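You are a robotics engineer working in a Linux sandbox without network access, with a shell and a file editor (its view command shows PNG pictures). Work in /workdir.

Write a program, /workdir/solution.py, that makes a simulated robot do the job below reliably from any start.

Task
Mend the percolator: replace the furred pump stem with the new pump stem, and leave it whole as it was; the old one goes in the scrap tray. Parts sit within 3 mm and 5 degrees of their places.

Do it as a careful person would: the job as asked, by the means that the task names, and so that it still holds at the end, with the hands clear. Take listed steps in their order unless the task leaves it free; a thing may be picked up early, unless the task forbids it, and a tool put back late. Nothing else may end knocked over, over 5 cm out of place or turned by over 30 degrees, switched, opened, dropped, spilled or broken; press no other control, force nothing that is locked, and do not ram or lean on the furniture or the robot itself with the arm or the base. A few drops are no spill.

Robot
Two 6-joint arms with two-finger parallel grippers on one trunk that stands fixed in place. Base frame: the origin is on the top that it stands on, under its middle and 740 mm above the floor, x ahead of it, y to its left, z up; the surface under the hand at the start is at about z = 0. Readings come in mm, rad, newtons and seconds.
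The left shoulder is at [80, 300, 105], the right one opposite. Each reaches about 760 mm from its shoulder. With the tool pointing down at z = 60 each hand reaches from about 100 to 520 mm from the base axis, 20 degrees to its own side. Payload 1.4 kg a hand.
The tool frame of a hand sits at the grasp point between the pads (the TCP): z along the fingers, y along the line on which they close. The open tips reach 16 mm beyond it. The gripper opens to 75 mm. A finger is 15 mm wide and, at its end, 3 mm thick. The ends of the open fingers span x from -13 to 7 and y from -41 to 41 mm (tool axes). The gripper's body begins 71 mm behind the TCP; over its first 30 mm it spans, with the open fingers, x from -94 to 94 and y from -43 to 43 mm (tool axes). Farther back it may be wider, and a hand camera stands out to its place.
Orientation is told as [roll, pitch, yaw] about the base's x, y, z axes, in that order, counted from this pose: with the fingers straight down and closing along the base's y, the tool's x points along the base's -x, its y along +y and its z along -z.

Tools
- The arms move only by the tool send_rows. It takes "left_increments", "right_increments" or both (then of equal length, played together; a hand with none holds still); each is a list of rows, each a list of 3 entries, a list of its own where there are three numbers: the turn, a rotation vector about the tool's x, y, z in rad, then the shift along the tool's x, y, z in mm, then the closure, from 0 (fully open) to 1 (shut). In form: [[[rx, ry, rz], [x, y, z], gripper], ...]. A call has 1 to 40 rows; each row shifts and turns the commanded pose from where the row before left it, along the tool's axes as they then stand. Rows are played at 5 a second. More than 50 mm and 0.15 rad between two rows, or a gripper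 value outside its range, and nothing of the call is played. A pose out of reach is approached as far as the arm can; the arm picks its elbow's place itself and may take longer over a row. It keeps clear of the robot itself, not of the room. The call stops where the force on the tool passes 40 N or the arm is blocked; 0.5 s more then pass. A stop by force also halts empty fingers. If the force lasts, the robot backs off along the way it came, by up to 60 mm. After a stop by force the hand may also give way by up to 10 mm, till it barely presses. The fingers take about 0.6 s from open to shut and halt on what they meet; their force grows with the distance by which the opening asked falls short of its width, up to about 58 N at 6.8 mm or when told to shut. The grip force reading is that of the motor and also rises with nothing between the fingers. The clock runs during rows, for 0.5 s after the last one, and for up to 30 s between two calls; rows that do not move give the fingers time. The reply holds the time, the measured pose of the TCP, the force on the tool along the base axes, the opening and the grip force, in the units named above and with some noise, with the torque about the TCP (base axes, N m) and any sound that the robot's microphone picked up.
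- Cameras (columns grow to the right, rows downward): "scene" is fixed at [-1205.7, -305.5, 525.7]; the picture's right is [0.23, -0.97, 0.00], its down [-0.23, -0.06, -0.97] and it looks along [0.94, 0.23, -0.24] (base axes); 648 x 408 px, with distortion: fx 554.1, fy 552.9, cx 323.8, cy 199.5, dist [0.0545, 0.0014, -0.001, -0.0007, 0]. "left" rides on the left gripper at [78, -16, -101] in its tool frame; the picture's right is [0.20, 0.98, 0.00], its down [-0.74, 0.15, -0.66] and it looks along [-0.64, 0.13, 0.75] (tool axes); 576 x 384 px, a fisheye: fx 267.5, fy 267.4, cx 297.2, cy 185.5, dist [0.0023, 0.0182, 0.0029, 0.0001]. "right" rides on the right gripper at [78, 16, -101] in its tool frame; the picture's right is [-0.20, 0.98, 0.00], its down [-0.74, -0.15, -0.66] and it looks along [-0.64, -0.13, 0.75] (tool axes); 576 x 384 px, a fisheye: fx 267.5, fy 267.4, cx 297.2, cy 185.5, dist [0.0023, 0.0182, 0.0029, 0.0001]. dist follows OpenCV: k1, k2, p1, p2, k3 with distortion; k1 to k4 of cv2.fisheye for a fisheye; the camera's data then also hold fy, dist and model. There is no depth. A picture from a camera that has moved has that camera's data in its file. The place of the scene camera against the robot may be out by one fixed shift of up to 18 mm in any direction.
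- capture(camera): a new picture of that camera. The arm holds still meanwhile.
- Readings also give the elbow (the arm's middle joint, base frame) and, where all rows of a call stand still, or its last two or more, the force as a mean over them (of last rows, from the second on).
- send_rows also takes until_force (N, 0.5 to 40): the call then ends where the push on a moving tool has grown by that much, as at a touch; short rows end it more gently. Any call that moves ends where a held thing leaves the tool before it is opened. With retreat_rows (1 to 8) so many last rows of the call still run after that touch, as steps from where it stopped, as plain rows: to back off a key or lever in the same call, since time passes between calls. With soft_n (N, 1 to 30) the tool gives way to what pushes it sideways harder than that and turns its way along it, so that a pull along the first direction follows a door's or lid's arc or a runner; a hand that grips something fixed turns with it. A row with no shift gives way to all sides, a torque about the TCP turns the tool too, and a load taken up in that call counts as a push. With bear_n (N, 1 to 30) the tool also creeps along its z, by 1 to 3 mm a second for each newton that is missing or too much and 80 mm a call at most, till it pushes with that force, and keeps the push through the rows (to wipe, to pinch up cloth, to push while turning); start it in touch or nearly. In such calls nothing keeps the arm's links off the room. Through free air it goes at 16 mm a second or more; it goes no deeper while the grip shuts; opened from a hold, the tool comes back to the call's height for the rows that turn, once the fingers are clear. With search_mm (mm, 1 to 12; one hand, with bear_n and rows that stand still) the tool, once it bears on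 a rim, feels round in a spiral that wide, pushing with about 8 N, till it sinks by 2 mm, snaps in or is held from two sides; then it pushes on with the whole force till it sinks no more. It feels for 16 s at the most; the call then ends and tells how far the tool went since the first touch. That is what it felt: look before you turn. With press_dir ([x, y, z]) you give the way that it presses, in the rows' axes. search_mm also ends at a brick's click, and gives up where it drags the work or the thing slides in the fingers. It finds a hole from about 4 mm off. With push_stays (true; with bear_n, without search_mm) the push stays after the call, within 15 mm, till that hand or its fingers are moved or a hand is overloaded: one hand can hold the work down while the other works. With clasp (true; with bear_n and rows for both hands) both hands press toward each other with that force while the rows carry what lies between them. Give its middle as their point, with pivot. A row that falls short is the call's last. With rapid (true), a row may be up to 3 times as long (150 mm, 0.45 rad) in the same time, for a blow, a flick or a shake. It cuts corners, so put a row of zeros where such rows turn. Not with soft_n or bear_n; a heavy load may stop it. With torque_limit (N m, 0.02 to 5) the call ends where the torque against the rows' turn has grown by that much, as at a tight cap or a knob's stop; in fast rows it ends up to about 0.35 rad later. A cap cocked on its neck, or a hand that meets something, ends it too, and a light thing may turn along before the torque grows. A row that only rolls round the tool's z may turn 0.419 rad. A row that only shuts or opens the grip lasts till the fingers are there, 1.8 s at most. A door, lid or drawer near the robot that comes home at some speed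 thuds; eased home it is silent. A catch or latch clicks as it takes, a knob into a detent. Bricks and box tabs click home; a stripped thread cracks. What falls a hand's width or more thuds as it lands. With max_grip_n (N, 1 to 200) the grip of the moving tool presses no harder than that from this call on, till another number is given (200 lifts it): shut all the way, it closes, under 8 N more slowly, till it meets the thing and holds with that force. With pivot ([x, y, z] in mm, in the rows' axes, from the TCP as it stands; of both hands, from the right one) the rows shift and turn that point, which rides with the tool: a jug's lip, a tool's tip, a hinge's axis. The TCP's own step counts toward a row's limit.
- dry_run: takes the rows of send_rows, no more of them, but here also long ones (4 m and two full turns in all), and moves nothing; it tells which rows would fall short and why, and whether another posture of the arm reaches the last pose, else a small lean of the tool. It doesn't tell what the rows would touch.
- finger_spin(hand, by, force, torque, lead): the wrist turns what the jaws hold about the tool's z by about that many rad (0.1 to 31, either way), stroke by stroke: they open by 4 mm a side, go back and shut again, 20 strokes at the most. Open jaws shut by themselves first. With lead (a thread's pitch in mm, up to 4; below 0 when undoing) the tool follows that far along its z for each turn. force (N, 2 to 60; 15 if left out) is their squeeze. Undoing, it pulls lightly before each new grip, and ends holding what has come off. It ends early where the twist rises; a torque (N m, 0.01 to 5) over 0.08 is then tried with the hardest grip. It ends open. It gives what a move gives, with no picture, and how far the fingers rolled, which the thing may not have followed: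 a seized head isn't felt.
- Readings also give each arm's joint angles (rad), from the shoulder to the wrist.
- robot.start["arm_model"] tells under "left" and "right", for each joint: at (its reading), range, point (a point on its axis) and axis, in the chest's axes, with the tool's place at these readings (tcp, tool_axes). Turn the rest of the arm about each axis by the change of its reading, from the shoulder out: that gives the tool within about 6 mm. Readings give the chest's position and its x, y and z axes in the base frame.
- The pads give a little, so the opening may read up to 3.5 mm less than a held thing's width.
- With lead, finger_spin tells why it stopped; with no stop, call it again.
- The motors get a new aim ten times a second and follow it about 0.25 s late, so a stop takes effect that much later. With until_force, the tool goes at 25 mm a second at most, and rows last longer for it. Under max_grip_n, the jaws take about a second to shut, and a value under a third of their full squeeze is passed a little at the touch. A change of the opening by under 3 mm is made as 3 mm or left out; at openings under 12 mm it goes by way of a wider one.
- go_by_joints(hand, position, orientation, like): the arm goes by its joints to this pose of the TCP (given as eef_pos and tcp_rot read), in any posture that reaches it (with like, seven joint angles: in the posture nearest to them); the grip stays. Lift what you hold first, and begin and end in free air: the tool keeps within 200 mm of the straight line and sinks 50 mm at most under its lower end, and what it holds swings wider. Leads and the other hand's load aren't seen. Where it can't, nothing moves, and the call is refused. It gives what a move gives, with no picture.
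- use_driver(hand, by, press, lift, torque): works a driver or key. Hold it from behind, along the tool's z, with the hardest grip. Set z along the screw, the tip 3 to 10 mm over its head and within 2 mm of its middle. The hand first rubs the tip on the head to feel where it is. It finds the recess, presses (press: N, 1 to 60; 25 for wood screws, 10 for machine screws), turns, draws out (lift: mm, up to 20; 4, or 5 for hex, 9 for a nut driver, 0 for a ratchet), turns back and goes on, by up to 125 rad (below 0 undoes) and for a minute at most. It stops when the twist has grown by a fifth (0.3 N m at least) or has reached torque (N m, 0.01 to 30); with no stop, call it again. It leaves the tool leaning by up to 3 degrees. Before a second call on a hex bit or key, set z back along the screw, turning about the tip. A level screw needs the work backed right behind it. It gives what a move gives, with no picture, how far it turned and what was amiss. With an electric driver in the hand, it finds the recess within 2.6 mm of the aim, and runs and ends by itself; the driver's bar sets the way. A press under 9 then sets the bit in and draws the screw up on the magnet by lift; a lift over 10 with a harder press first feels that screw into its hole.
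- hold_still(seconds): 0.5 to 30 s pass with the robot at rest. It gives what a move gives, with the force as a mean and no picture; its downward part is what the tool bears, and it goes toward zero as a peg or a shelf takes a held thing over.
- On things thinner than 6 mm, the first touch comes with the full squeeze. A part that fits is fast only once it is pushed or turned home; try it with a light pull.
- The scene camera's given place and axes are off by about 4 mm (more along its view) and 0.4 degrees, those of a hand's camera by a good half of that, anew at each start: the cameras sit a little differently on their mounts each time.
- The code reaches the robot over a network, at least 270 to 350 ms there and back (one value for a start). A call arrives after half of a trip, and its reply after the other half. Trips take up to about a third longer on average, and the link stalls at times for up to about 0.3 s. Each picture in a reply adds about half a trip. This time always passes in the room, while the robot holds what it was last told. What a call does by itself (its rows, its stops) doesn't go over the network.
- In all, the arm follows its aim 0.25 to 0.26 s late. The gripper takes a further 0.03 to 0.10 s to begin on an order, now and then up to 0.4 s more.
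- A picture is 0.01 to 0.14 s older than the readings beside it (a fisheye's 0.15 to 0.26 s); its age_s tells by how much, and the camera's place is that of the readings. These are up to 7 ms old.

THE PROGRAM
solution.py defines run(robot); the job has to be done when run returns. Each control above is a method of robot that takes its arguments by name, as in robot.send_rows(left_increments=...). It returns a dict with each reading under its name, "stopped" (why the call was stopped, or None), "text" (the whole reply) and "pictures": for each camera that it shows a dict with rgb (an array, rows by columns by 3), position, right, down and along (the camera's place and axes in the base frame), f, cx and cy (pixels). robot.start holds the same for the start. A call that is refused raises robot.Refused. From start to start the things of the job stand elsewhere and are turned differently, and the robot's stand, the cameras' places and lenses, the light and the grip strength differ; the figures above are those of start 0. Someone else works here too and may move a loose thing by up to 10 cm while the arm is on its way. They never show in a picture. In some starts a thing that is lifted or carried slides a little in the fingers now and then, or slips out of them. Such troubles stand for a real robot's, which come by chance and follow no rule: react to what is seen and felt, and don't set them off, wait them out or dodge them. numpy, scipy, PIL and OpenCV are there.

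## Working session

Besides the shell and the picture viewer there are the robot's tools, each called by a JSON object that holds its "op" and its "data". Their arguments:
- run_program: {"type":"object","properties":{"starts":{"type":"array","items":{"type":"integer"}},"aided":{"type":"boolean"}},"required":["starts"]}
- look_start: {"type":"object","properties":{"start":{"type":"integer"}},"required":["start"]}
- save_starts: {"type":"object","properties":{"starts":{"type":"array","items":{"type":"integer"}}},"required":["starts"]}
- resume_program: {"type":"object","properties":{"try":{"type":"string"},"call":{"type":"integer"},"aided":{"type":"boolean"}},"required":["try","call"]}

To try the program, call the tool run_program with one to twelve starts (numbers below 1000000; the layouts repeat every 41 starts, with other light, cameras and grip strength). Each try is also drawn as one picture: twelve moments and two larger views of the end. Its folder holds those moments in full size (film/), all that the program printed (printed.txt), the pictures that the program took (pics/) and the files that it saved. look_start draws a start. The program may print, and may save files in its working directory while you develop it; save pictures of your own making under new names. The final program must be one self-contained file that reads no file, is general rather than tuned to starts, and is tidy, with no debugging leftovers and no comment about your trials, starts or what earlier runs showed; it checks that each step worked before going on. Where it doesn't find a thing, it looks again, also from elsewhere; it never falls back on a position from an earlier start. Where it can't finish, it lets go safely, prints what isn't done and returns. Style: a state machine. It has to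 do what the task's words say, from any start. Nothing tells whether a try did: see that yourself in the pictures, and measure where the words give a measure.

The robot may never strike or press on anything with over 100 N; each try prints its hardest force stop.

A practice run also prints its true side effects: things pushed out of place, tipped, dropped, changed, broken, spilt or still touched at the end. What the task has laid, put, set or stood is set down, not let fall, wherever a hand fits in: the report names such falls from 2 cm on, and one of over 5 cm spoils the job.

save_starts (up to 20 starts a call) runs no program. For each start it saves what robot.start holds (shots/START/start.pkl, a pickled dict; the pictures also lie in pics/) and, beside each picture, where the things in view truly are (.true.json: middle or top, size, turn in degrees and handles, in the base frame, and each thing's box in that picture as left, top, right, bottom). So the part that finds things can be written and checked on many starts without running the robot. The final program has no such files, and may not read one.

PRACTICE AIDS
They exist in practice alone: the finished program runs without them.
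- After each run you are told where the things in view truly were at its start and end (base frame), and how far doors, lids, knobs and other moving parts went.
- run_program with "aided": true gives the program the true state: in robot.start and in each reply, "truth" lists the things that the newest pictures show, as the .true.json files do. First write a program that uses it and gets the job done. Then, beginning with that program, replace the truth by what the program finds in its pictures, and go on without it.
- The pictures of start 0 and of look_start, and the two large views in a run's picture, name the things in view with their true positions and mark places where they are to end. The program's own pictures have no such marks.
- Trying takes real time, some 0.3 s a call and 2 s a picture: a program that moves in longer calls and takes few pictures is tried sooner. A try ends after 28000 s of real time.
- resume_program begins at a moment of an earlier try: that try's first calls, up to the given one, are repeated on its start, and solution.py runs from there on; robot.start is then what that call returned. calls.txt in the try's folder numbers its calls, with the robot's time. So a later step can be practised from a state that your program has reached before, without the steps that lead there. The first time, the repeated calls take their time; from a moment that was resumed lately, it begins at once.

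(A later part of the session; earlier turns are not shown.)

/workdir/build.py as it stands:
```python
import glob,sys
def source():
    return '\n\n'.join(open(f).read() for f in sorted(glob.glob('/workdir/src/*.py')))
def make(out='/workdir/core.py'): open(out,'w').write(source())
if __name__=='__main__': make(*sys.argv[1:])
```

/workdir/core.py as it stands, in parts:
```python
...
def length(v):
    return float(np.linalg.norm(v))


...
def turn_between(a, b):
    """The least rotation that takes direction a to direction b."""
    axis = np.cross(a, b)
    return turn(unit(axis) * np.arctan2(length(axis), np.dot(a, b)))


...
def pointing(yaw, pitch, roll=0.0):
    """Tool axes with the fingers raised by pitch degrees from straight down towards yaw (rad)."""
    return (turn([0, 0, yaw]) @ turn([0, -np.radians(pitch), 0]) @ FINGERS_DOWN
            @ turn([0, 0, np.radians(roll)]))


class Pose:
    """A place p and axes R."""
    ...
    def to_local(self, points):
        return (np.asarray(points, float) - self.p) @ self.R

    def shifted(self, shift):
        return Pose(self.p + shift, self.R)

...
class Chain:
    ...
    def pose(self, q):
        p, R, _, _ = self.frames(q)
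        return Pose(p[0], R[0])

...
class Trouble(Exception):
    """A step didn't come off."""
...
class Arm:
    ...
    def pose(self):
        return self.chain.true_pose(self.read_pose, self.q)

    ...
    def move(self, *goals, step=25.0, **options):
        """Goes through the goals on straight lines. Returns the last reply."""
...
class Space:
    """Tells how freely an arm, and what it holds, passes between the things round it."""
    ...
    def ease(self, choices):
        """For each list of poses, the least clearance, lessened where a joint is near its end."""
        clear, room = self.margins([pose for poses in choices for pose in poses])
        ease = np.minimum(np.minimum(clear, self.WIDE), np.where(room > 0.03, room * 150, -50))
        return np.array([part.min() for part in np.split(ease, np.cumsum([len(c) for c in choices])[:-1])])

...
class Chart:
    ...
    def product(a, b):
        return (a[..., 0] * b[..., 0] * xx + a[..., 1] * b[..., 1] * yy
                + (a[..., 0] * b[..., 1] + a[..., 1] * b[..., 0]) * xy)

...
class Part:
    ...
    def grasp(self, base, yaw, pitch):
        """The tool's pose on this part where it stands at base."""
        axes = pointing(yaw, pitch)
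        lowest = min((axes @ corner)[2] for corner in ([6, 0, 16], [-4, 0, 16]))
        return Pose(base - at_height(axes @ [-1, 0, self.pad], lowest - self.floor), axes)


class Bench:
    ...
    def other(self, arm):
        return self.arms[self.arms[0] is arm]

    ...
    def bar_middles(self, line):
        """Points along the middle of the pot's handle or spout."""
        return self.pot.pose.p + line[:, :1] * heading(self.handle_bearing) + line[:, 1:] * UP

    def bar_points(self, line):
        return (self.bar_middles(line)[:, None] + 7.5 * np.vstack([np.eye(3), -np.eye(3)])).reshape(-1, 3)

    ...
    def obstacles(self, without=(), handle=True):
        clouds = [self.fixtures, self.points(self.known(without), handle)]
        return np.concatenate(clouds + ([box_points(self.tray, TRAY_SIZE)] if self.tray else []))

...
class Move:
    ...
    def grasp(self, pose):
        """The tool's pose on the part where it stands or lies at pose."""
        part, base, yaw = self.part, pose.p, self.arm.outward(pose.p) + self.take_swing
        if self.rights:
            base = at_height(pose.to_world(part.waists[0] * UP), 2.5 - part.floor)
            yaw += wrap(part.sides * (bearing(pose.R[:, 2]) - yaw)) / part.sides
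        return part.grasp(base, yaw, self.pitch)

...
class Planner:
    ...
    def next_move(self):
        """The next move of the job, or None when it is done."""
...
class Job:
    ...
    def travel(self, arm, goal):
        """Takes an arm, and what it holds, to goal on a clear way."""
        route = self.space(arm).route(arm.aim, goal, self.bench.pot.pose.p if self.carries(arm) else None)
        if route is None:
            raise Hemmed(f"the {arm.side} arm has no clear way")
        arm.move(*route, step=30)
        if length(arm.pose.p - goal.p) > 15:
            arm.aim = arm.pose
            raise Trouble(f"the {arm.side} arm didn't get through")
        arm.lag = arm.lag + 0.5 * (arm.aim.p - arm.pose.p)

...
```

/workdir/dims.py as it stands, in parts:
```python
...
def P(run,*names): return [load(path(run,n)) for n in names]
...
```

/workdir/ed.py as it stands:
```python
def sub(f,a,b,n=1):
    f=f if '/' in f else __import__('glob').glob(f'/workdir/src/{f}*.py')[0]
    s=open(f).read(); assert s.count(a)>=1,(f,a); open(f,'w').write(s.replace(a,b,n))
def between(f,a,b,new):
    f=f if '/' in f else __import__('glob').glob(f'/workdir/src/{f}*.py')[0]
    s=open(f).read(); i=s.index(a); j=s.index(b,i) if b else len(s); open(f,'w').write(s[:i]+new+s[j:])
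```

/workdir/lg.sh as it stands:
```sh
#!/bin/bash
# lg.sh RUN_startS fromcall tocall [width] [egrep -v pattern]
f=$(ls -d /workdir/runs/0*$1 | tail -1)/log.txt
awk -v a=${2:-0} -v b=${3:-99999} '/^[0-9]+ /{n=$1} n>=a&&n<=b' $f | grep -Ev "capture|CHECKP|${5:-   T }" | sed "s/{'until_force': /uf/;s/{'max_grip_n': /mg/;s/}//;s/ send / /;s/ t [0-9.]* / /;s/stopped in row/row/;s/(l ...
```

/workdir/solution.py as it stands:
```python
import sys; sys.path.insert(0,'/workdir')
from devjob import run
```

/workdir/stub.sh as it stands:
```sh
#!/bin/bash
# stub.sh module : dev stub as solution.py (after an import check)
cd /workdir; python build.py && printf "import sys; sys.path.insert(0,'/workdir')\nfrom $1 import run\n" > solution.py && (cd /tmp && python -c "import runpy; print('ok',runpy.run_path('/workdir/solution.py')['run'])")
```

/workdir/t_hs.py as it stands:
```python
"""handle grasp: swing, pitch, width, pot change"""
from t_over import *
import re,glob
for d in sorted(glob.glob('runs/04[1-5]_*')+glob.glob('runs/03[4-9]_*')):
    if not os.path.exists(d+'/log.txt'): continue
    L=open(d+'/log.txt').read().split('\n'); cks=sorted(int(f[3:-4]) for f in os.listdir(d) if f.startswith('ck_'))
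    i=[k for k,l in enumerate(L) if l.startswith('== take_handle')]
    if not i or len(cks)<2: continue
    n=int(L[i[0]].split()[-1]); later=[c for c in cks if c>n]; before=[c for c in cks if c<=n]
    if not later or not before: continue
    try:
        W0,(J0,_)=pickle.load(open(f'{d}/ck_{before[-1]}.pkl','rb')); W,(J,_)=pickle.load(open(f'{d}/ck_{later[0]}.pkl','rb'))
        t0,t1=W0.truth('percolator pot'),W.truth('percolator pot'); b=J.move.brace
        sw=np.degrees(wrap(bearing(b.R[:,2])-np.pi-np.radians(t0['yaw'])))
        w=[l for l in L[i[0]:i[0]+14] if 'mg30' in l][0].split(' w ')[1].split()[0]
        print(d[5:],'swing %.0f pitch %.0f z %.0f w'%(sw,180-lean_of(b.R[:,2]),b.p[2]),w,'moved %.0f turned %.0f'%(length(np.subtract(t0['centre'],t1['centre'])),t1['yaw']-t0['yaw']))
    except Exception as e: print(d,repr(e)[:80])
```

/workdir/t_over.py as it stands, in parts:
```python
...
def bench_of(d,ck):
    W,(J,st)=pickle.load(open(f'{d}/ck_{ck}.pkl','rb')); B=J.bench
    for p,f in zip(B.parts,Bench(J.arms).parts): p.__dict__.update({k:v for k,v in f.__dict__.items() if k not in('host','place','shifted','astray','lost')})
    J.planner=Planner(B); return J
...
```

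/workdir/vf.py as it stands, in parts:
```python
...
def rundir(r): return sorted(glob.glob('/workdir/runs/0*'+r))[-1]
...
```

```bash
cd /workdir && sed -i "s/if 'mg30' in l/if 'max_grip_n' in l/; s/runs\/03\[4-9\]_\*/runs\/0[23]*/" t_hs.py && python t_hs.py | grep swing | sort -k3 -n | head -60
```

```text
045_start85 swing -74 pitch 61 z 74 w 15.4 moved 2 turned 3
031_start36 swing -59 pitch 60 z 79 w 17.2 moved 4 turned 1
031_start32 swing -58 pitch 60 z 93 w 15.5 moved 5 turned 4
027_start21 swing -46 pitch 50 z 81 w 17.0 moved 16 turned -10
031_start21 swing -46 pitch 60 z 83 w 17.2 moved 5 turned -4
027_start27 swing -45 pitch 50 z 93 w 16.8 moved 18 turned -10
031_start27 swing -45 pitch 60 z 91 w 17.2 moved 7 turned -2
041_start68 swing -45 pitch 60 z 90 w 16.8 moved 10 turned -3
025_start4 swing -43 pitch 60 z 77 w 16.7 moved 1 turned 1
045_start103 swing -43 pitch 63 z 72 w 15.4 moved 4 turned -1
045_start109 swing -43 pitch 63 z 71 w 15.2 moved 3 turned -1
045_start86 swing -41 pitch 53 z 92 w 16.0 moved 23 turned -13
025_start14 swing -31 pitch 60 z 79 w 15.5 moved 5 turned -2
023_start6 swing -16 pitch 50 z 74 w 15.3 moved 2 turned 1
024_start3 swing -16 pitch 50 z 93 w 15.6 moved 4 turned -2
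031_start38 swing -16 pitch 50 z 75 w 15.1 moved 4 turned -1
041_start44 swing -16 pitch 40 z 76 w 15.8 moved 4 turned -2
027_start19 swing -15 pitch 50 z 76 w 15.3 moved 0 turned 1
025_start5 swing -3 pitch 60 z 73 w 14.7 moved 2 turned -1
045_start93 swing -3 pitch 54 z 83 w 14.7 moved 3 turned -1
024_start2 swing -2 pitch 50 z 78 w 14.7 moved 3 turned 0
025_start10 swing -2 pitch 50 z 91 w 15.0 moved 2 turned -1
025_start11 swing -2 pitch 50 z 74 w 14.9 moved 9 turned 0
025_start17 swing -2 pitch 50 z 76 w 14.8 moved 3 turned -2
027_start23 swing -2 pitch 50 z 79 w 14.8 moved 3 turned -2
031_start35 swing -2 pitch 50 z 85 w 14.7 moved 1 turned -1
045_start117 swing -2 pitch 44 z 85 w 14.7 moved 0 turned 0
045_start84 swing -2 pitch 54 z 83 w 14.7 moved 4 turned 0
025_start1 swing -1 pitch 50 z 76 w 14.8 moved 1 turned 0
025_start16 swing -1 pitch 60 z 75 w 14.8 moved 3 turned 0
027_start20 swing -1 pitch 60 z 77 w 14.7 moved 1 turned 0
027_start28 swing -1 pitch 50 z 81 w 14.6 moved 2 turned 0
031_start37 swing -1 pitch 50 z 59 w 14.6 moved 0 turned 0
031_start40 swing -1 pitch 40 z 84 w 14.8 moved 4 turned 0
045_start111 swing -1 pitch 54 z 84 w 14.6 moved 2 turned 0
023_start8 swing -0 pitch 40 z 94 w 14.6 moved 1 turned 1
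024_start26 swing 0 pitch 60 z 87 w 14.7 moved 0 turned 0
027_start24 swing -0 pitch 60 z 78 w 14.8 moved 0 turned -1
027_start25 swing -0 pitch 60 z 79 w 14.8 moved 1 turned 0
027_start31 swing -0 pitch 60 z 90 w 14.7 moved 2 turned 2
031_start33 swing -0 pitch 50 z 78 w 14.7 moved 1 turned 1
031_start34 swing 0 pitch 60 z 80 w 14.8 moved 0 turned 0
041_start74 swing -0 pitch 50 z 80 w 14.6 moved 2 turned 0
045_start107 swing 0 pitch 54 z 81 w 14.6 moved 2 turned 0
045_start115 swing -0 pitch 54 z 80 w 14.7 moved 1 turned 0
024_start30 swing 1 pitch 50 z 76 w 14.7 moved 1 turned 2
025_start7 swing 1 pitch 50 z 77 w 14.8 moved 3 turned 1
027_start29 swing 1 pitch 50 z 82 w 14.8 moved 2 turned 2
041_start66 swing 1 pitch 60 z 82 w 14.7 moved 0 turned 0
024_start13 swing 2 pitch 50 z 79 w 14.8 moved 2 turned 2
045_start113 swing 2 pitch 54 z 79 w 14.8 moved 0 turned 1
025_start12 swing 14 pitch 50 z 76 w 15.2 moved 3 turned 1
027_start18 swing 14 pitch 50 z 81 w 14.9 moved 4 turned 1
031_start18 swing 14 pitch 50 z 84 w 15.1 moved 4 turned 1
023_start0 swing 15 pitch 60 z 89 w 15.2 moved 9 turned 8
025_start9 swing 15 pitch 60 z 77 w 14.9 moved 3 turned 1
027_start15 swing 17 pitch 60 z 78 w 14.8 moved 2 turned 3
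031_start15 swing 17 pitch 60 z 81 w 14.8 moved 1 turned 2
024_start22 swing 91 pitch 70 z 91 w 14.8 moved 9 turned -4
045_start104 swing 91 pitch 70 z 80 w 14.8 moved 4 turned 0
```

```bash
cd /workdir && cat > t_h2.py <<'E'
from t_over import *
d=rundir(sys.argv[1]); J=bench_of(d,sys.argv[2]); B=J.bench; P=J.planner
m=P.next_move(); arm=B.other(m.arm); other=m.arm
space=Space(arm,HANDLE_OPENING,other,m.grasp(B.lid.pose),B.obstacles(handle=False),B.bar_points(HANDLE))
middles=B.bar_middles(HANDLE); slant=turn_between(UP,middles[5]-middles[9]); R=[];G=[]
for middle,pitch,swing in itertools.product(middles[5:9],range(20,71,10),range(-90,91,15)):
    axes=slant@pointing(B.handle_bearing+np.pi+np.radians(swing),pitch); G.append(Pose(middle-5*axes[:,2],axes))
    x,y,z=G[-1].to_local(middles).T; askew=np.abs(y[(z<22)&(x<14)&(x>np.minimum(z,0)-20)]).max()
    R.append((middle[2],pitch,swing,askew,0.05*abs(swing)+0.05*abs(pitch-50)+0.05*abs(middle[2]-80)+1.5*askew))
e=space.ease([[g,g.shifted(-45*g.R[:,2])] for g in G]); R=np.c_[R,e]
print(R[np.argsort(R[:,4]-R[:,5])[:12]].round(1))
E
python t_h2.py 45_start86 44
```

```text
[[ 90.   50.  -45.    3.7   8.3  20.7]
 [ 80.   50.  -45.    3.5   7.5  19.2]
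 [ 70.   50.  -45.    3.3   7.7  17.8]
 [ 80.   30.  -30.    6.1  11.7  21.3]
 [ 80.   60.  -30.    0.2   2.4   8. ]
 [ 90.   60.  -45.    3.7   8.8  13.8]
 [ 70.   60.  -75.    0.8   5.9  10.6]
 [ 90.   30.  -30.    6.3  12.4  17.1]
 [ 90.   40.  -45.    8.9  16.6  21.1]
 [ 90.   60.  -60.    4.5  10.8  14.9]
 [ 80.   40.  -45.    8.7  15.7  19.8]
 [ 59.   60.  -75.    0.8   6.4  10.3]]
```

```bash
cd /workdir && grep -n "finish" -B6 -A8 runs/045_start104/log.txt | cut -c1-260 | grep -v '   T ' | tail -32; grep -n "robot's body" runs/045_start93/log.txt | cut -c1-400; cat src/40_room.py
```

```text
505-   ?? command off 1.5 deg, lag [5.5 0.4 1.7]
506-287 capture left
507-   search_s STEM [ 337.2 -202.5    2.2] lean [0. 0.] q 0.88 err [ 1.2 -3.5 -1.8] tilt 0
508-CHECKPOINT 287 call 287
510-== choose call 287
511:== finish call 287
512-288 send l 40  t 651.7 [310.7, 513.5, 207.4] F [0.8, 0.3, -0.1] w 74.8 0.1
513-289 send l 5  t 653.7 [251.3, 552.2, 211.1] F [-0.1, -0.6, -0.5] w 74.8 0.1
514-   ?? command off 1.4 deg, lag [4.6 2.1 2.5]
515:!!  finish Trouble("the left arm didn't get through")
516-CHECKPOINT 289 call 289
518-== recover call 289
519-CHECKPOINT 289 call 289
521-== choose call 289
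522:== finish call 289
524-END 289 653.7
556:330 send r 9  t 864.3 [-94.8, -41.2, 266.1] F [-0.4, 1.2, 0.0] w 74.8 0.0 right hand out of reach, approached as far as the arm can: row 3 (row 3: the arm would meet the robot's body; short by 12.0 mm and 0.052 rad)
633:382 send r 13  t 1055.8 [-90.5, -38.7, 292.3] F [0.5, 1.0, 1.2] w 74.8 0.0 right hand out of reach, approached as far as the arm can: row 4 (row 4: the arm would meet the robot's body; short by 15.0 mm and 0.052 rad)
710:434 send r 9  t 1246.5 [-92.7, -40.6, 270.8] F [1.5, 0.4, -0.3] w 74.8 0.1 right hand out of reach, approached as far as the arm can: row 3 (row 3: the arm would meet the robot's body; short by 13.0 mm and 0.052 rad)
793:490 send r 9  t 1448.7 [-93.7, -41.8, 268.1] F [-0.1, 0.3, -0.4] w 74.8 0.0 right hand out of reach, approached as far as the arm can: row 3 (row 3: the arm would meet the robot's body; short by 14.0 mm and 0.052 rad)
864:538 send r 13  t 1629.2 [-92.1, -38.1, 293.1] F [0.7, -1.0, -1.2] w 74.8 0.0 right hand out of reach, approached as far as the arm can: row 4 (row 4: the arm would meet the robot's body; short by 12.0 mm and 0.052 rad)
935:586 send r 9  t 1810.0 [-92.4, -40.5, 270.9] F [0.8, -0.3, -1.9] w 74.8 0.0 right hand out of reach, approached as far as the arm can: row 3 (row 3: the arm would meet the robot's body; short by 15.0 mm and 0.052 rad)
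def surface_points(profile, spacing=6.0):
    """Points on the surface that a line of (radius, height) corners sweeps round the z axis."""
    points = []
    for a, b in zip(profile, profile[1:]):
        for r, z in np.linspace(a, b, int(np.hypot(b[0] - a[0], b[1] - a[1]) / spacing) + 2):
            angles = np.linspace(0, 2 * np.pi, int(2 * np.pi * r / spacing) + 1, endpoint=False)
            points.append(np.stack([r * np.cos(angles), r * np.sin(angles), np.full(len(angles), z)], axis=1))
    return np.concatenate(points)


def arm_balls(arm, q, width):
    """Middles (for each row of joint angles) and radii of balls that cover an arm, the fingers first."""
    p, R, joints, _ = arm.chain.frames(q)
    fingers = [FINGER_BALLS * [1, side, 1, 1] + [0, side * width / 2, 0, 0] for side in (-1, 1)]
    hand = np.concatenate(fingers + [HAND_BALLS])
    shares = np.linspace(0, 1, 7)[:, None]
    links = [joints[:, j, None] + shares * (joints[:, j + 1] - joints[:, j])[:, None] for j in (1, 2)]
    middles = np.concatenate([p[:, None] + hand[:, :3] @ R.transpose(0, 2, 1), joints[:, 4:5], *links], axis=1)
    return middles + arm.chain.shift, np.concatenate([hand[:, 3], np.full(15, 38.0)])


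class Space:
    """Tells how freely an arm, and what it holds, passes between the things round it."""

    WIDE = 25.0  # mm of clearance that need no bettering

    def __init__(self, arm, width, other, other_pose, points, near=(), held=None):
        """points are obstacles; near are those that the fingers and the held thing may touch."""
        self.arm, self.width, self.held = arm, width, held
        self.far_tree = cKDTree(points)
        self.near_tree = cKDTree(near) if len(near) else None
        q = other.chain.solve([other_pose])[0]
        middles, self.other_radii = arm_balls(other, q + other.chain.slack(q), other.width)
        self.other_middles = middles[0]
        self.other_radii[-14:-7] += 25  # the robot keeps wide of an upper arm

    def margins(self, poses):
        """The clearance in mm and the room of the joints in rad at each pose."""
        chain = self.arm.chain
        q, room = chain.solve(poses)
        middles, radii = arm_balls(self.arm, q + chain.slack(q), self.width)
        body = np.arange(len(radii)) >= 2 * len(FINGER_BALLS)
        clear = self.gaps(self.far_tree, middles, radii)
        clear = np.minimum(clear, (middles[:, body, 2] - radii[body]).min(axis=1))
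        if self.near_tree is not None:
            clear = np.minimum(clear, self.gaps(self.near_tree, middles[:, body], radii[body]))
        camera = 2 * len(FINGER_BALLS) + len(HAND_BALLS) - 1
        own = np.linalg.norm(middles[:, camera, None] - middles[:, -14:], axis=2).min(axis=1) - radii[camera] - 38
        clear = np.minimum(clear, own + 6)
        if self.held is not None:
            points = np.array([pose.to_world(self.held) for pose in poses])
            clear = np.minimum(clear, self.gaps(self.far_tree, points, np.zeros(len(self.held))))
            clear = np.minimum(clear, points[..., 2].min(axis=1))
            middles = np.concatenate([middles, points[:, ::4]], axis=1)
            radii = np.concatenate([radii, np.full(len(self.held[::4]), 5.0)])
        apart = np.linalg.norm(middles[:, :, None] - self.other_middles, axis=3) - radii[:, None] - self.other_radii
        return np.minimum(clear, apart.min(axis=(1, 2)) - 8), room

    @staticmethod
    def gaps(tree, middles, radii):
        return (np.minimum(tree.query(middles, distance_upper_bound=80)[0], 80) - radii).min(axis=1)

    def ease(self, choices):
        """For each list of poses, the least clearance, lessened where a joint is near its end."""
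        clear, room = self.margins([pose for poses in choices for pose in poses])
        ease = np.minimum(np.minimum(clear, self.WIDE), np.where(room > 0.03, room * 150, -50))
        return np.array([part.min() for part in np.split(ease, np.cumsum([len(c) for c in choices])[:-1])])

    def arc(self, a, b):
        """Poses from a to b, swinging round the arm's base."""
        base = self.arm.base
        angles = [self.arm.outward(a.p), self.arm.outward(b.p)]
        ends = [Pose(turn([0, 0, -angle]) @ (end.p - base), turn([0, 0, -angle]) @ end.R)
                for angle, end in zip(angles, (a, b))]
        way = length(ends[1].p - ends[0].p) + abs(angles[1] - angles[0]) * max(ends[0].p[0], ends[1].p[0])
        count = int(max(1, np.ceil(way / 22), np.ceil(a.angle_to(b) / 0.1)))
        return [Pose(base, turn([0, 0, angles[0] + share * (angles[1] - angles[0])])) * ends[0].towards(ends[1], share)
                for share in np.arange(1, count) / count] + [b]

    def detours(self, start, goal):
        """Corners of ways from start to goal. A part that is carried upright stays so."""
        yield [goal]
        steady = self.held is not None and max(start.R[2, 0], goal.R[2, 0]) < -0.01
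        lowest = max(start.p[2], goal.p[2])
        for z in [lowest] + [z for z in range(80, 380, 30) if z > lowest + 10]:
            tops = [Pose(at_height(end.p, z), end.R) for end in (start, goal)]
            yield [*tops, goal]
            yield [Pose(at_height(start.p, z), start.R if steady else goal.R), goal]
            for radius in (190, 250, 320, 400):
                moved = []
                for top in tops:
                    angle = self.arm.outward(top.p)
                    swing = bearing(-top.R[:, 0] * [1, 1, 0] + top.R[:, 2] * [1, 1, 0])
                    axes = turn([0, 0, angle - swing]) @ top.R if steady else pointing(angle, max(20, z / 8))
                    moved.append(Pose(at_height(self.arm.base + radius * heading(angle), z), axes))
                yield [*moved, goal]
                yield [tops[0], *moved, tops[1], goal]
                yield [tops[0].towards(start, 0.6), *moved, tops[1].towards(goal, 0.6), goal]

    def route(self, start, goal, shunned=None):
        """Poses along the shortest way that is clear, or else along the clearest, or None.

        If it can, the way doesn't lead over the point shunned.
        """
        def way_length(corners):
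            return sum(length(b.p - a.p) + 40 * a.angle_to(b) for a, b in zip([start] + corners, corners))

        at_ends, (start_room, _) = self.margins([start, goal])
        at_ends, least_room = np.minimum(at_ends, self.WIDE) - 2, min(0.02, start_room - 0.02)
        best, best_lack = None, np.inf
        for corners in sorted(self.detours(start, goal), key=way_length):
            poses = [pose for a, b in zip([start] + corners, corners) for pose in self.arc(a, b)]
            clear, room = self.margins(poses)
            places = np.array([pose.p for pose in poses])
            from_ends = np.linalg.norm(places[:, None] - [start.p, goal.p], axis=2)
            wanted = np.minimum((at_ends + 0.15 * from_ends).min(axis=1), self.WIDE - 3)
            lack = np.max(wanted - clear)
            if shunned is not None:
                off = np.linalg.norm(np.vstack([places, [start.p, goal.p]])[:, :2] - shunned[:2], axis=1)
                lack = max(lack, 0.12 * (min(115, *off[-2:] - 5) - off.min()))
            if room.min() > least_room and np.all(clear > np.minimum(wanted, 6)) and lack < best_lack:
                best, best_lack = poses, lack
                if lack <= 0:
                    break
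        return best


def box_points(pose, size, spacing=10.0):
    """Points on the top of a box that stands at pose."""
    x, y = np.meshgrid(span(size[0] / 2, spacing), span(size[1] / 2, spacing))
    return pose.to_world(np.stack([x.ravel(), y.ravel(), np.full(x.size, size[2])], axis=1))
```

```bash
cd /workdir && cat > e_tmp.py <<'E'
from ed import *
sub('60','''        arm.move(*route, step=30)
        if length(arm.pose.p - goal.p) > 15:
            arm.aim = arm.pose
            raise Trouble(f"the {arm.side} arm didn't get through")
''','''        stopped = arm.move(*route, step=30)["stopped"]
        if length(arm.pose.p - goal.p) > (25 if arm.aim is goal else 15):
            arm.aim = arm.pose
            raise (Trouble if stopped else Hemmed)(f"the {arm.side} arm didn't get through")
''')
E
python e_tmp.py && cat src/00_head.py && awk 'length>120{print FILENAME":"FNR": "length}' src/*.py; echo '{"ck":"runs/045_start93/ck_223.pkl","stop":3}' > conf.json && ./stub.sh devjob
```

```text
"""Replaces the pump stem of a percolator."""

import itertools
from functools import cached_property

import cv2
import numpy as np
from scipy import ndimage
from scipy.sparse import coo_matrix
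from scipy.sparse.csgraph import connected_components
from scipy.spatial import cKDTree
from scipy.spatial.transform import Rotation

# The gripper in the tool frame (mm); a finger's y counts from its pad.
FINGERTIP_CORNERS = np.array([[5.7, -39.5, 16.0], [5.7, 39.5, 16.0]])
FINGER_SOLIDS = [
    [(6, 0, 16), (6, 3, 16), (-4, 0, 16), (-4, 2, 16), (7, 0, 0), (7, 6, 0), (-13, 0, 0), (-13, 3, 0)],
    [(7, 0, 0), (7, 6, 0), (-13, 0, 0), (11, 0, -52), (11, 25, -52), (-62, 0, -58), (11, 25, -70), (11, 0, -70)],
]
PALM_SOLID = [(x, y, z) for x in (-45, 34) for y in (-46, 46) for z in (-71, -100)]
# Balls (x, y, z, radius) that cover a finger, and the rest of the hand.
FINGER_BALLS = np.array([(1, 2, 11, 5), (-3, 3, 0, 9), (-8, 5, -15, 13), (-2, 10, -33, 13), (-24, 6, -33, 13),
                         (-1, 12, -55, 15), (-28, 10, -55, 15), (-54, 6, -58, 15), (-80, 4, -67, 13)], float)
HAND_BALLS = np.array([(x, y, -88, 22) for x in (-26, 16) for y in (-28, 28)]
                      + [(0, 0, z, 34) for z in (-118, -150, -186)] + [(55, 0, -120, 16), (86, 0, -110, 28)], float)
# The pole between the arms, as (radius, height) corners, and the plate under each arm.
POLE = [(50, 0), (50, 45), (38, 50), (38, 100), (22, 110), (22, 600)]
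BASE_PLATE = (70.0, 200.0, 15.0)

UP = np.array([0.0, 0.0, 1.0])
FINGERS_DOWN = np.diag([-1.0, 1.0, -1.0])

FOUND = 0.5  # the share of a shape's edges that has to fit a picture
SOUND_ERROR = 0.55  # pixels by which features may miss after a good calibration
SURVEY_VIEWS = [  # degrees inward, radius, height, pitch, swing, roll
    (0, 270, 230, 25, 0, 0), (-40, 220, 210, 15, 0, 0), (-10, 200, 205, 15, 0, -25), (20, 260, 260, 35, -25, 20),
    (30, 200, 205, 15, 0, 0), (45, 270, 235, 25, 25, -25), (55, 200, 280, 40, 0, 0), (60, 190, 205, 15, 0, 25),
    (85, 180, 205, 15, 0, 0), (35, 280, 225, 22, 0, 0)]
src/20_pictures.py:194: 126
src/25_shapes.py:179: 125
src/25_shapes.py:214: 123
src/26_parts.py:3: 124
src/26_parts.py:5: 132
src/26_parts.py:12: 123
src/45_search.py:74: 121
src/45_search.py:81: 124
src/45_search.py:135: 127
src/45_search.py:155: 125
src/45_search.py:220: 122
src/50_bench.py:61: 121
src/50_bench.py:65: 127
src/50_bench.py:66: 121
src/50_bench.py:97: 123
src/50_bench.py:128: 121
src/50_bench.py:161: 125
src/50_bench.py:166: 121
src/50_bench.py:172: 121
src/50_bench.py:192: 124
src/55_plan.py:147: 121
src/55_plan.py:190: 128
src/55_plan.py:191: 123
src/55_plan.py:200: 122
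src/55_plan.py:207: 125
src/55_plan.py:214: 125
src/55_plan.py:216: 127
src/55_plan.py:228: 133
src/60_job.py:245: 122
src/60_job.py:277: 129
src/60_job.py:299: 124
ok <function run at 0x7f45de2cc0e0>
```

{"op": "resume_program", "data": {"try": "045_start93", "call": 223, "aided": true}}

```text
start 93: the program ran to its end; ended at 578 s after 36 calls; force stops 0; side effects: none; picture: runs/057_start93/film.png
truly, at the start (base frame, mm): percolator pot middle [312.0, 154.0, 63.0], turned -57.0 degrees; new pump stem middle [289.0, -35.0, 69.0], turned -51.0 degrees; percolator lid middle [309.0, 159.0, 143.0], turned -57.0 degrees; perc scrap top [400.0, -200.0, 4.0], turned -90.0 degrees; scrap tray middle [400.0, -200.0, 14.0], turned -90.0 degrees; percolator leaflet middle [638.0, 266.0, 133.0], turned -101.0 degrees; coffee can middle [720.0, -400.0, 70.0], turned -100.0 degrees
truly, at the end (base frame, mm): percolator pot middle [309.0, 155.0, 63.0], turned -58.0 degrees; spreader plate middle [396.0, 450.0, 8.0], turned 46.0 degrees; percolator lid middle [257.0, 490.0, 24.0], turned 15.0 degrees; percolator leaflet middle [638.0, 266.0, 133.0], turned -101.0 degrees
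align: something slipped from the left hand
Not done: the spreader plate isn't seated on the new stem; the lid isn't seated on the pot; the furred stem isn't in the scrap tray
```

```bash
cd /workdir && ./lg.sh 57_start93 223 262 170 "zzzz" | cut -c1-200 | head -70; echo '{"ck":"runs/045_start109/ck_69.pkl","stop":2}' > conf.json
```

```text
224 l 3  [213.2,287.5,189.9] F [0.0,-0.7,0.3] w 74.5 0.1
   sight spreader plate reach 450 [291.8 313.2   9.2] yaw -147 lean 179 | true ([294.0,312.0,8.0],180)
226 l 3  [203.0,326.4,190.7] F [-0.7,0.0,-0.3] w 74.5 0.1
228 l 4  [280.6,329.7,189.0] F [-1.0,0.5,-0.8] w 74.5 0.1
   sight spreader plate reach 30 [292.8 312.8   9.2] yaw -159 lean 179 | true ([294.0,312.0,8.0],180)
   T percopot [309.0,155.0] [0.0,125.0] t0 | newstem [307.0,160.0] [4.0,141.0] t0 | percolid [257.0,490.0] [0.0,47.0] t0 | scraptray [400.0,-200.0] [0.0,28.0] t0 | spreap
== choose call 229
== approach call 229 left spreader plate -> [395.7 478.4   0. ] pitch None 60 swings [240.  60.]
230 l 4  [204.2,326.9,190.3] F [0.6,-0.5,0.4] w 74.5 0.0
   sight spreader plate reach 130 [292.  313.4   9.1] yaw -156 lean 179 | true ([294.0,312.0,8.0],180)
== pinch call 231
232 l 10  [242.0,388.2,60.4] F [-0.4,-0.1,0.0] w 44.5 0.0
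   sight spreader plate reach 30 [292.  313.7   7.4] yaw -82 lean 179 | true ([294.0,312.0,8.0],180)
234 l 2  [245.8,382.5,30.5] F [0.1,-0.6,0.3] w 44.5 0.2
235 l 5 uf5 [254.6,368.3,25.8] F [-0.3,1.1,-0.8] w 44.5 0.0
236 l 6 uf5 [268.0,347.8,26.5] F [0.3,1.2,0.3] w 44.5 0.1
237 l 4 mg25 [270.3,340.8,36.3] F [0.2,1.1,3.3] w 3.4 27.6
   ?? command off 3.8 deg,lag [ 0.6  0.1 -0.3]
238 l 18  [267.7,347.2,116.2] F [0.2,0.1,0.0] w 2.3 22.7
== turn_over call 238
239 l 40  [387.4,435.1,128.1] F [0.0,0.5,0.3] w 2.3 23.1
240 l 3  [389.4,438.3,91.6] F [1.4,-1.2,-0.3] w 2.3 22.8
241 l 11 uf4 [390.8,438.8,51.5] F [0.6,0.4,0.5] w 2.3 23.3
242 l 2  [391.4,439.4,51.1] F [-0.2,-0.5,0.3] w 42.4 0.0
243 l 5 uf5 [391.4,427.6,37.8] F [-1.0,0.6,0.7] w 42.4 0.0
244 l 8 uf5 [389.7,396.4,35.9] F [-0.8,0.6,-0.5] w 42.4 0.1
245 l 13 uf5 [389.1,391.7,85.1] F [-0.5,-0.4,-1.3] w 42.4 0.1
== check call 245
246 l 12  [302.4,457.9,192.1] F [1.1,-0.3,0.2] w 75.0 0.0
   search_s SPREADER [396.1 473.5   1.5] lean [0. 0.] q 0.91 err [-0.9 -0.5  1.5] tilt 0
   T percopot [309.0,155.0] [0.0,125.0] t0 | newstem [307.0,160.0] [4.0,141.0] t0 | percolid [257.0,490.0] [0.0,47.0] t0 | scraptray [400.0,-200.0] [0.0,28.0] t0 | spreap
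== choose call 247
== approach call 247 left spreader plate -> new stem pitch 30  swings [0. 0.]
248 l 1  [303.8,454.3,192.7] F [1.0,0.8,0.8] w 75.0 0.1
   search_s SPREADER [396.6 472.9   1.1] lean [0. 0.] q 0.92 err [-0.4 -1.1  1.1] tilt 0
== grasp call 249
250 l 9  [389.8,477.8,63.7] F [0.6,0.5,-0.8] w 75.0 0.0
   fit_stan SPREADER [396.7 472.7   0.1] lean [ 0.3 -0.2] q 0.84 err [-0.3 -1.3  0.1] tilt 0
252 l 1  [389.8,477.4,61.9] F [-0.8,0.0,0.7] w 60.1 0.0
253 l 6 uf5 [390.6,478.0,32.3] F [-0.5,-0.7,0.9] w 44.9 0.0
254 l 4 mg25 [391.4,478.5,31.8] F [0.2,0.2,1.7] w 19.7 23.8
== lift call 254
255 l 6 uf8 [389.4,477.4,65.5] F [-0.6,0.3,-1.3] w 19.7 24.2
   fit_held SPREADER [394.7 471.5  34.2] lean [-0.  -0.2] q 0.80 err [-1.3 -1.5  1.2] tilt 1
   T percopot [309.0,155.0] [0.0,125.0] t0 | newstem [307.0,160.0] [4.0,141.0] t0 | percolid [257.0,490.0] [0.0,47.0] t0 | scraptray [400.0,-200.0] [0.0,28.0] t0 | spreap
== align call 256
257 l 20  [389.5,428.4,89.8] F [0.3,-0.5,0.5] w 0.0 29.0 row 4 the held thing left the tool; the commanded pose is now the measured one
!!  align Slipped('something slipped from the left hand')
   T percopot [309.0,155.0] [0.0,125.0] t0 | newstem [307.0,160.0] [4.0,141.0] t0 | percolid [257.0,490.0] [0.0,47.0] t0 | scraptray [400.0,-200.0] [0.0,28.0] t0 | spreap
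== recover call 257
258 l 2  [389.4,428.3,89.5] F [-0.4,0.2,0.3] w 43.5 0.1
259 l 10 uf10 [387.2,428.2,185.9] F [-0.6,-0.5,-0.9] w 43.5 0.0
   T percopot [309.0,155.0] [0.0,125.0] t0 | newstem [307.0,160.0] [4.0,141.0] t0 | percolid [257.0,490.0] [0.0,47.0] t0 | scraptray [400.0,-200.0] [0.0,28.0] t0 | spreap
   T percopot [309.0,155.0] [0.0,125.0] t0 | newstem [307.0,160.0] [4.0,141.0] t0 | percolid [257.0,490.0] [0.0,47.0] t0 | scraptray [400.0,-200.0] [0.0,28.0] t0 | spreap
END 259 577.5
```

{"op": "resume_program", "data": {"try": "045_start109", "call": 69, "aided": true}}

```text
start 109: the program ran to its end; ended at 224 s after 25 calls; force stops 0; side effects: none; picture: runs/058_start109/film.png
truly, at the start (base frame, mm): percolator pot middle [337.0, 159.0, 63.0], turned -32.0 degrees; new pump stem middle [249.0, -129.0, 69.0], turned 171.0 degrees; spreader plate middle [332.0, 162.0, 122.0], turned -32.0 degrees; percolator lid middle [332.0, 162.0, 143.0], turned -32.0 degrees; furred pump stem middle [332.0, 162.0, 73.0], turned -32.0 degrees; perc scrap top [400.0, -200.0, 4.0], turned -90.0 degrees; scrap tray middle [400.0, -200.0, 14.0], turned -90.0 degrees; percolator leaflet middle [612.0, 183.0, 133.0], turned -79.0 degrees; coffee can middle [720.0, -400.0, 70.0], turned -100.0 degrees
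truly, at the end (base frame, mm): percolator lid middle [361.0, 513.0, 24.0], turned -18.0 degrees
Not done: the spring isn't seated on the new stem; the new stem isn't seated on the pot; the basket isn't seated on the new stem; the spreader plate isn't seated on the new stem; the lid isn't seated on the pot; the furred stem isn't in the scrap tray
```

```bash
cd /workdir && grep "search_s LID" runs/058_start109/log.txt | tail -1; cat src/10_geometry.py src/20_pictures.py
```

```text
   search_s LID [355.5 512.    1.2] lean [0. 0.] q 0.90 err [-5.5 -1.   1.2] tilt 0
def unit(v):
    v = np.asarray(v, float)
    return v / np.maximum(np.linalg.norm(v, axis=-1, keepdims=True), 1e-12)


def length(v):
    return float(np.linalg.norm(v))


def at_height(point, z):
    return np.array([point[0], point[1], z], float)


def heading(angle):
    return np.array([np.cos(angle), np.sin(angle), 0.0])


def bearing(v):
    return float(np.arctan2(v[1], v[0]))


def wrap(angle):
    return (angle + np.pi) % (2 * np.pi) - np.pi


def turn(rotvec):
    """Rotation matrices of rotation vectors."""
    rotvec = np.asarray(rotvec, float)
    return Rotation.from_rotvec(rotvec.reshape(-1, 3)).as_matrix().reshape(rotvec.shape + (3,))


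def turn_of(matrix):
    return Rotation.from_matrix(matrix).as_rotvec()


def turn_between(a, b):
    """The least rotation that takes direction a to direction b."""
    axis = np.cross(a, b)
    return turn(unit(axis) * np.arctan2(length(axis), np.dot(a, b)))


def lean_of(axis):
    """Degrees between an axis and the vertical."""
    return float(np.degrees(np.arccos(np.clip(axis[2], -1, 1))))


def orthonormal(matrix):
    u, _, vt = np.linalg.svd(np.asarray(matrix, float))
    return u @ vt


def pointing(yaw, pitch, roll=0.0):
    """Tool axes with the fingers raised by pitch degrees from straight down towards yaw (rad)."""
    return (turn([0, 0, yaw]) @ turn([0, -np.radians(pitch), 0]) @ FINGERS_DOWN
            @ turn([0, 0, np.radians(roll)]))


class Pose:
    """A place p and axes R."""

    def __init__(self, p, R):
        self.p, self.R = np.array(p, float), np.array(R, float)

    def __mul__(self, other):
        return Pose(self.p + self.R @ other.p, self.R @ other.R)

    def inverse(self):
        return Pose(-self.R.T @ self.p, self.R.T)

    def to_world(self, points):
        return np.asarray(points, float) @ self.R.T + self.p

    def to_local(self, points):
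        return (np.asarray(points, float) - self.p) @ self.R

    def shifted(self, shift):
        return Pose(self.p + shift, self.R)

    def towards(self, other, share):
        return Pose(self.p + share * (other.p - self.p),
                    self.R @ turn(share * turn_of(self.R.T @ other.R)))

    def angle_to(self, other):
        return length(turn_of(self.R.T @ other.R))


class Chain:
    """Kinematics of one arm, and how its true joint angles differ from the motors' readings."""

    JOINTS = [0, 1, 3, 4, 5, 6]
    SAG = np.radians([0, 0.05, 0.09, 0.4, 0.65, 0])  # rad for each N m of the links' weight

    def __init__(self, model, chest):
        self.zero = np.array(model["at"])[self.JOINTS]
        self.limits = np.array(model["range"])[self.JOINTS]
        self.points = chest.to_world(np.array(model["point"])[self.JOINTS])
        self.axes = unit(np.array(model["axis"])[self.JOINTS]) @ chest.R.T
        self.tool = chest * Pose(model["tcp"], orthonormal(np.transpose(model["tool_axes"])))
        self.base = at_height(self.points[0], 0)
        self.offsets, self.shift = np.zeros(6), np.zeros(3)

    def frames(self, q):
        """Tool place and axes, and the joints' points and axes, for each row of joint angles."""
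        q = np.atleast_2d(q)
        turns = turn((q - self.zero)[:, :, None] * self.axes)
        R, shift = np.tile(np.eye(3), (len(q), 1, 1)), np.zeros((len(q), 3))
        points, axes = np.empty((2, len(q), 6, 3))
        for j in range(6):
            points[:, j], axes[:, j] = R @ self.points[j] + shift, R @ self.axes[j]
            R = R @ turns[:, j]
            shift = points[:, j] - R @ self.points[j]
        return R @ self.tool.p + shift, R @ self.tool.R, points, axes

    def pose(self, q):
        p, R, _, _ = self.frames(q)
        return Pose(p[0], R[0])

    def slack(self, q):
        """True less read joint angles."""
        tcp, _, points, axes = self.frames(q)
        weights = [(1, 1.2, (points[:, 1] + points[:, 2]) / 2), (2, 0.9, (points[:, 2] + points[:, 3]) / 2),
                   (3, 0.7, points[:, 3]), (5, 0.7, (points[:, 5] + tcp) / 2)]
        torque = np.zeros((len(tcp), 6))
        for last, mass, centre in weights:
            moments = np.cross(centre[:, None] - points, [0, 0, -0.0098 * mass])
            torque[:, :last + 1] += np.sum(moments * axes, axis=2)[:, :last + 1]
        return self.offsets + self.SAG * torque

    def true_pose(self, read_pose, q):
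        """Where the tool truly is at these readings."""
        return (read_pose * self.pose(q).inverse() * self.pose(q + self.slack(q)[0])).shifted(self.shift)

    def solve(self, poses):
        """Read joint angles that truly give these poses, and their least distance to a joint's end."""
        p, R = np.array([t.p for t in poses]) - self.shift, np.array([t.R for t in poses])
        q = np.tile([0, 0.4, 1.3, 1.0, 1.57, 0.0], (len(p), 1))
        q[:, 0] = self.zero[0] + self.axes[0, 2] * (
            np.arctan2(p[:, 1] - self.base[1], p[:, 0] - self.base[0]) - bearing(self.tool.p - self.base))
        for _ in range(30):
            tcp, axes_now, points, axes = self.frames(q)
            error = np.hstack([(p - tcp) / 200, turn_of(R @ axes_now.transpose(0, 2, 1))])
            if np.abs(error).max() < 1e-5:
                break
            jacobian = np.concatenate([np.cross(axes, tcp[:, None] - points) / 200, axes], axis=2)
            step = np.linalg.solve(jacobian @ jacobian.transpose(0, 2, 1) + 1e-3 * np.eye(6),
                                   jacobian @ error[:, :, None])[:, :, 0]
            step /= np.maximum(1, np.abs(step).max(axis=1, keepdims=True) / 0.5)
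            q = np.clip(q + step, self.limits[:, 0] - 0.2, self.limits[:, 1] + 0.2)
        read = q - self.slack(q - self.offsets)
        both = np.stack([q, read])
        room = np.minimum(both - self.limits[:, 0], self.limits[:, 1] - both).min(axis=(0, 2))
        room = np.minimum(room, (read[:, 2] - 0.45) / 2)
        return read, np.where(np.abs(error).max(axis=1) < 2e-3, room, -1.0)
class Picture:
    """A hand camera's picture with the camera's pose."""

    def __init__(self, data):
        self.rgb = np.asarray(data["rgb"], np.uint8)
        self.focus = np.array([data["f"], data["fy"]], float)
        self.centre = np.array([data["cx"], data["cy"]], float)
        self.dist = np.array(data["dist"], float)
        self.read_pose = Pose(data["position"], orthonormal(
            np.transpose([data["right"], data["down"], data["along"]])))
        self.camera = self.read_pose
        self.tool = None
        self.arm = None
        self.q = None
        self.usable = None

    def bend(self, angle):
        a2, k = angle * angle, self.dist
        return 1 + a2 * (k[0] + a2 * (k[1] + a2 * (k[2] + a2 * k[3])))

    def project_local(self, points):
        across = np.hypot(points[..., 0], points[..., 1]) + 1e-9
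        angle = np.minimum(np.arctan2(across, points[..., 2]), 1.6)
        return points[..., :2] * (angle * self.bend(angle) / across)[..., None] * self.focus + self.centre

    def project(self, points):
        return self.project_local(self.camera.to_local(points))

    def local_rays(self, pixels):
        flat = (np.asarray(pixels, float) - self.centre) / self.focus
        bent = np.linalg.norm(flat, axis=-1) + 1e-12
        angle = bent
        for _ in range(8):
            angle = bent / self.bend(angle)
        return np.concatenate([flat * (np.sin(angle) / bent)[..., None], np.cos(angle)[..., None]], axis=-1)

    def rays(self, pixels):
        return self.local_rays(pixels) @ self.camera.R.T

    def mask_own_hand(self, width):
        """Marks the pixels that show the room, not the fingers or the dark corners."""
        rows, cols = self.rgb.shape[:2]
        mask = np.zeros((rows, cols), np.uint8)
        cv2.circle(mask, tuple(int(c) for c in self.centre), int(1.1 * self.focus[0]), 1, -1)
        mask[:2], mask[-2:], mask[:, :2], mask[:, -2:] = 0, 0, 0, 0
        hand = np.zeros_like(mask)
        solids = [np.array(solid, float) * [1, side, 1] + [0, side * width / 2, 0]
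                  for solid in FINGER_SOLIDS for side in (-1, 1)] + [np.array(PALM_SOLID, float)]
        for solid in solids:
            between = (solid[:, None] + solid[None]).reshape(-1, 3) / 2
            outline = cv2.convexHull(np.round(self.project(self.tool.to_world(between))).astype(np.int32))
            cv2.fillConvexPoly(hand, outline, 1)
        self.usable = (mask & (1 - cv2.dilate(hand, np.ones((5, 5), np.uint8)))).astype(np.float32)

    @cached_property
    def tones(self):
        """Smoothed colours on a scale that doesn't depend on the exposure."""
        rgb = self.rgb.astype(np.float32) + 4
        level = np.percentile(rgb[self.usable > 0].mean(axis=1), 50)
        return cv2.GaussianBlur(100 * np.sqrt(rgb / level), (0, 0), 0.7).astype(np.float32)

    @cached_property
    def slopes(self):
        """Products of the colour gradients (xx, xy, yy) and the mask."""
        gx = cv2.Sobel(self.tones, cv2.CV_32F, 1, 0, scale=1 / 8)
        gy = cv2.Sobel(self.tones, cv2.CV_32F, 0, 1, scale=1 / 8)
        return np.dstack([(gx * gx).sum(2), (gx * gy).sum(2), (gy * gy).sum(2), self.usable])

    @cached_property
    def hues(self):
        """Logarithms of red and of blue over green."""
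        logs = np.log(cv2.GaussianBlur(self.rgb.astype(np.float32) + 6, (0, 0), 1.0))
        return np.dstack([logs[..., 0] - logs[..., 1], logs[..., 2] - logs[..., 1]])


def sample(image, pixels):
    """Bilinear values of an image at pixels; zero outside it."""
    flat = pixels.reshape(-1, 2)
    grid = np.zeros((-(-len(flat) // 1024) * 1024, 2), np.float32)
    grid[:len(flat)] = flat
    values = cv2.remap(image, grid.reshape(-1, 1024, 2), None, cv2.INTER_LINEAR)
    return values.reshape(len(grid), -1)[:len(flat)].reshape(pixels.shape[:-1] + image.shape[2:])


def robust_fit(residuals, x, prior, spread, scale, rounds):
    """Gauss-Newton with Cauchy weights on the rows of residuals(x) and a normal prior on x."""
    x, spread = np.array(x, float), np.asarray(spread, float)
    for _ in range(rounds):
        now = residuals(x)
        weights = 1 / np.sqrt(1 + np.sum(now * now, axis=1, keepdims=True) / scale ** 2) / scale
        steps = np.diag(np.minimum(spread, 1.0) * 1e-3)
        jacobian = np.stack([((residuals(x + step) - now) * weights).ravel() * s / step.sum()
                             for step, s in zip(steps, spread)], axis=1)
        normal = jacobian.T @ jacobian + np.eye(len(x))
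        x -= spread * np.linalg.solve(normal, jacobian.T @ (now * weights).ravel() + (x - prior) / spread)
    return x


def find_fingertips(pictures):
    """Pixels of the two open fingertips, from pictures that differ in all but the hand."""
    first = pictures[0]
    light = np.percentile([p.rgb.max(axis=2) / np.median(p.rgb.max(axis=2)) for p in pictures], 60, axis=0)
    tips = []
    for corner in FINGERTIP_CORNERS:
        left, top = np.round(first.project(first.tool.to_world(corner))).astype(int) - 20
        patch = cv2.resize(light[top:top + 45, left:left + 41], None, fx=6, fy=6, interpolation=cv2.INTER_CUBIC)
        dark = patch < (np.percentile(patch, 4) + np.percentile(patch, 60)) / 2
        _, labels, stats, _ = cv2.connectedComponentsWithStats(dark.astype(np.uint8))
        rows, cols = np.nonzero(labels == 1 + np.argmax(stats[1:, cv2.CC_STAT_AREA]))
        tip = np.array([cols[rows < rows.min() + 9].mean(), rows.min()])
        tips.append((tip + 0.5) / 6 - 0.5 + [left, top])
    return np.array(tips)


def track_features(pictures):
    """Picture numbers, track numbers and camera rays of features that several pictures share."""
    sift, matcher = cv2.SIFT_create(1500, contrastThreshold=0.02, enable_precise_upscale=True), cv2.BFMatcher()
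    rays, marks = [], []
    for picture in pictures:
        grey = cv2.normalize(cv2.cvtColor(picture.rgb, cv2.COLOR_RGB2GRAY), None, 0, 255, cv2.NORM_MINMAX)
        points, described = sift.detectAndCompute(
            grey, cv2.erode(picture.usable.astype(np.uint8), np.ones((13, 13), np.uint8)))
        rays.append(picture.local_rays(np.array([k.pt for k in points]).reshape(-1, 2)))
        marks.append(described)
    first = np.cumsum([0] + [len(r) for r in rays])
    links = [np.zeros((0, 2), int)]
    for i, j in itertools.combinations(range(len(pictures)), 2):
        if min(len(rays[i]), len(rays[j])) < 20 or pictures[i].camera.R[:, 2] @ pictures[j].camera.R[:, 2] < 0.6:
            continue
        pairs = np.array([(a.queryIdx, a.trainIdx) for a, b in matcher.knnMatch(marks[i], marks[j], k=2)
                          if a.distance < 0.72 * b.distance], int).reshape(-1, 2)
        a, b = rays[i][pairs[:, 0]], rays[j][pairs[:, 1]]
        if len(pairs) < 15:
            continue
        _, good = cv2.findEssentialMat(a[:, :2] / a[:, 2:], b[:, :2] / b[:, 2:], np.eye(3), cv2.RANSAC, 0.999, 0.003)
        if good is not None and good.sum() >= 12:
            links.append(pairs[good.ravel() > 0] + [first[i], first[j]])
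    links = np.concatenate(links)
    _, track = connected_components(coo_matrix((np.ones(len(links)), links.T), shape=(first[-1],) * 2), directed=False)
    view = np.repeat(np.arange(len(pictures)), np.diff(first))
    seen = np.zeros((track.max() + 1, len(pictures)), int)
    np.add.at(seen, (track, view), 1)
    keep = ((seen.sum(axis=1) >= 2) & (seen.max(axis=1) == 1))[track]
    return view[keep], np.unique(track[keep], return_inverse=True)[1], np.concatenate(rays)[keep]


def triangulate(origins, rays, track):
    across = np.eye(3) - rays[:, :, None] * rays[:, None]
    member = coo_matrix((np.ones(len(track)), (track, np.arange(len(track))))).tocsr()
    matrices = (member @ across.reshape(-1, 9)).reshape(-1, 3, 3) + 1e-9 * np.eye(3)
    return np.linalg.solve(matrices, (member @ (across @ origins[:, :, None])[:, :, 0])[:, :, None])[:, :, 0]


def calibrate(chain, read_mount, pictures, features):
    """Sets the chain's joint offsets from the pictures' features.

    Returns the camera's true mount and the features' median error in pixels.
    """
    view, track, rays = features
    if len(view) < 100:
        return read_mount, np.inf
    tips = find_fingertips(pictures)
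    q = np.array([p.q for p in pictures])
    chain.offsets = np.zeros(6)
    sagged = q + chain.slack(q)
    residue = [p.read_pose * read_mount.inverse() * chain.pose(p.q).inverse() for p in pictures]
    residue_p, residue_R = np.array([r.p for r in residue]), np.array([r.R for r in residue])

    def mount_of(x):
        return read_mount * Pose(x[3:], turn(x[:3]))

    def residuals(offsets, mount_error):
        mount = mount_of(mount_error)
        p, R, _, _ = chain.frames(sagged + offsets)
        places = (residue_R @ (p + R @ mount.p)[:, :, None])[:, :, 0] + residue_p
        world_rays = ((residue_R @ R @ mount.R)[view] @ rays[:, :, None])[:, :, 0]
        sight = unit(triangulate(places[view], world_rays, track)[track] - places[view])
        return np.cross(sight, world_rays) * pictures[0].focus[0]

    def tip_residuals(mount_error):
        return pictures[0].project_local(mount_of(mount_error).to_local(FINGERTIP_CORNERS)) - tips

    def error(x):
        return float(np.median(np.linalg.norm(residuals(x[:6], x[6:]), axis=1)))

    spread = np.r_[np.radians([0.3, 0.5, 0.5, 3, 3, 3]), [0.004] * 3, 2.0, 2.0, 6.0]
    kinship = np.sqrt(200 / len(view))  # the features' errors aren't independent
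    x = np.zeros(12)
    for scale in (8.0, 3.0, 1.5):
        x[6:] = robust_fit(tip_residuals, x[6:], 0, spread[6:], scale, 4)
    for scale in (20.0, 6.0, 2.0, 0.8):
        x[:6] = robust_fit(lambda offsets: residuals(offsets, x[6:]), x[:6], 0, kinship * spread[:6], scale, 5)
    if error(x) > SOUND_ERROR:
        x = robust_fit(lambda y: np.vstack([residuals(y[:6], y[6:])] + [np.pad(tip_residuals(y[6:]), [(0, 0), (0, 1)])] * 15),
                       x, 0, kinship * spread, 1.0, 6)
    chain.offsets = x[:6]
    chain.shift = chain.tool.p - chain.pose(chain.zero + chain.slack(chain.zero)[0]).p
    return mount_of(x[6:]), error(x)
```

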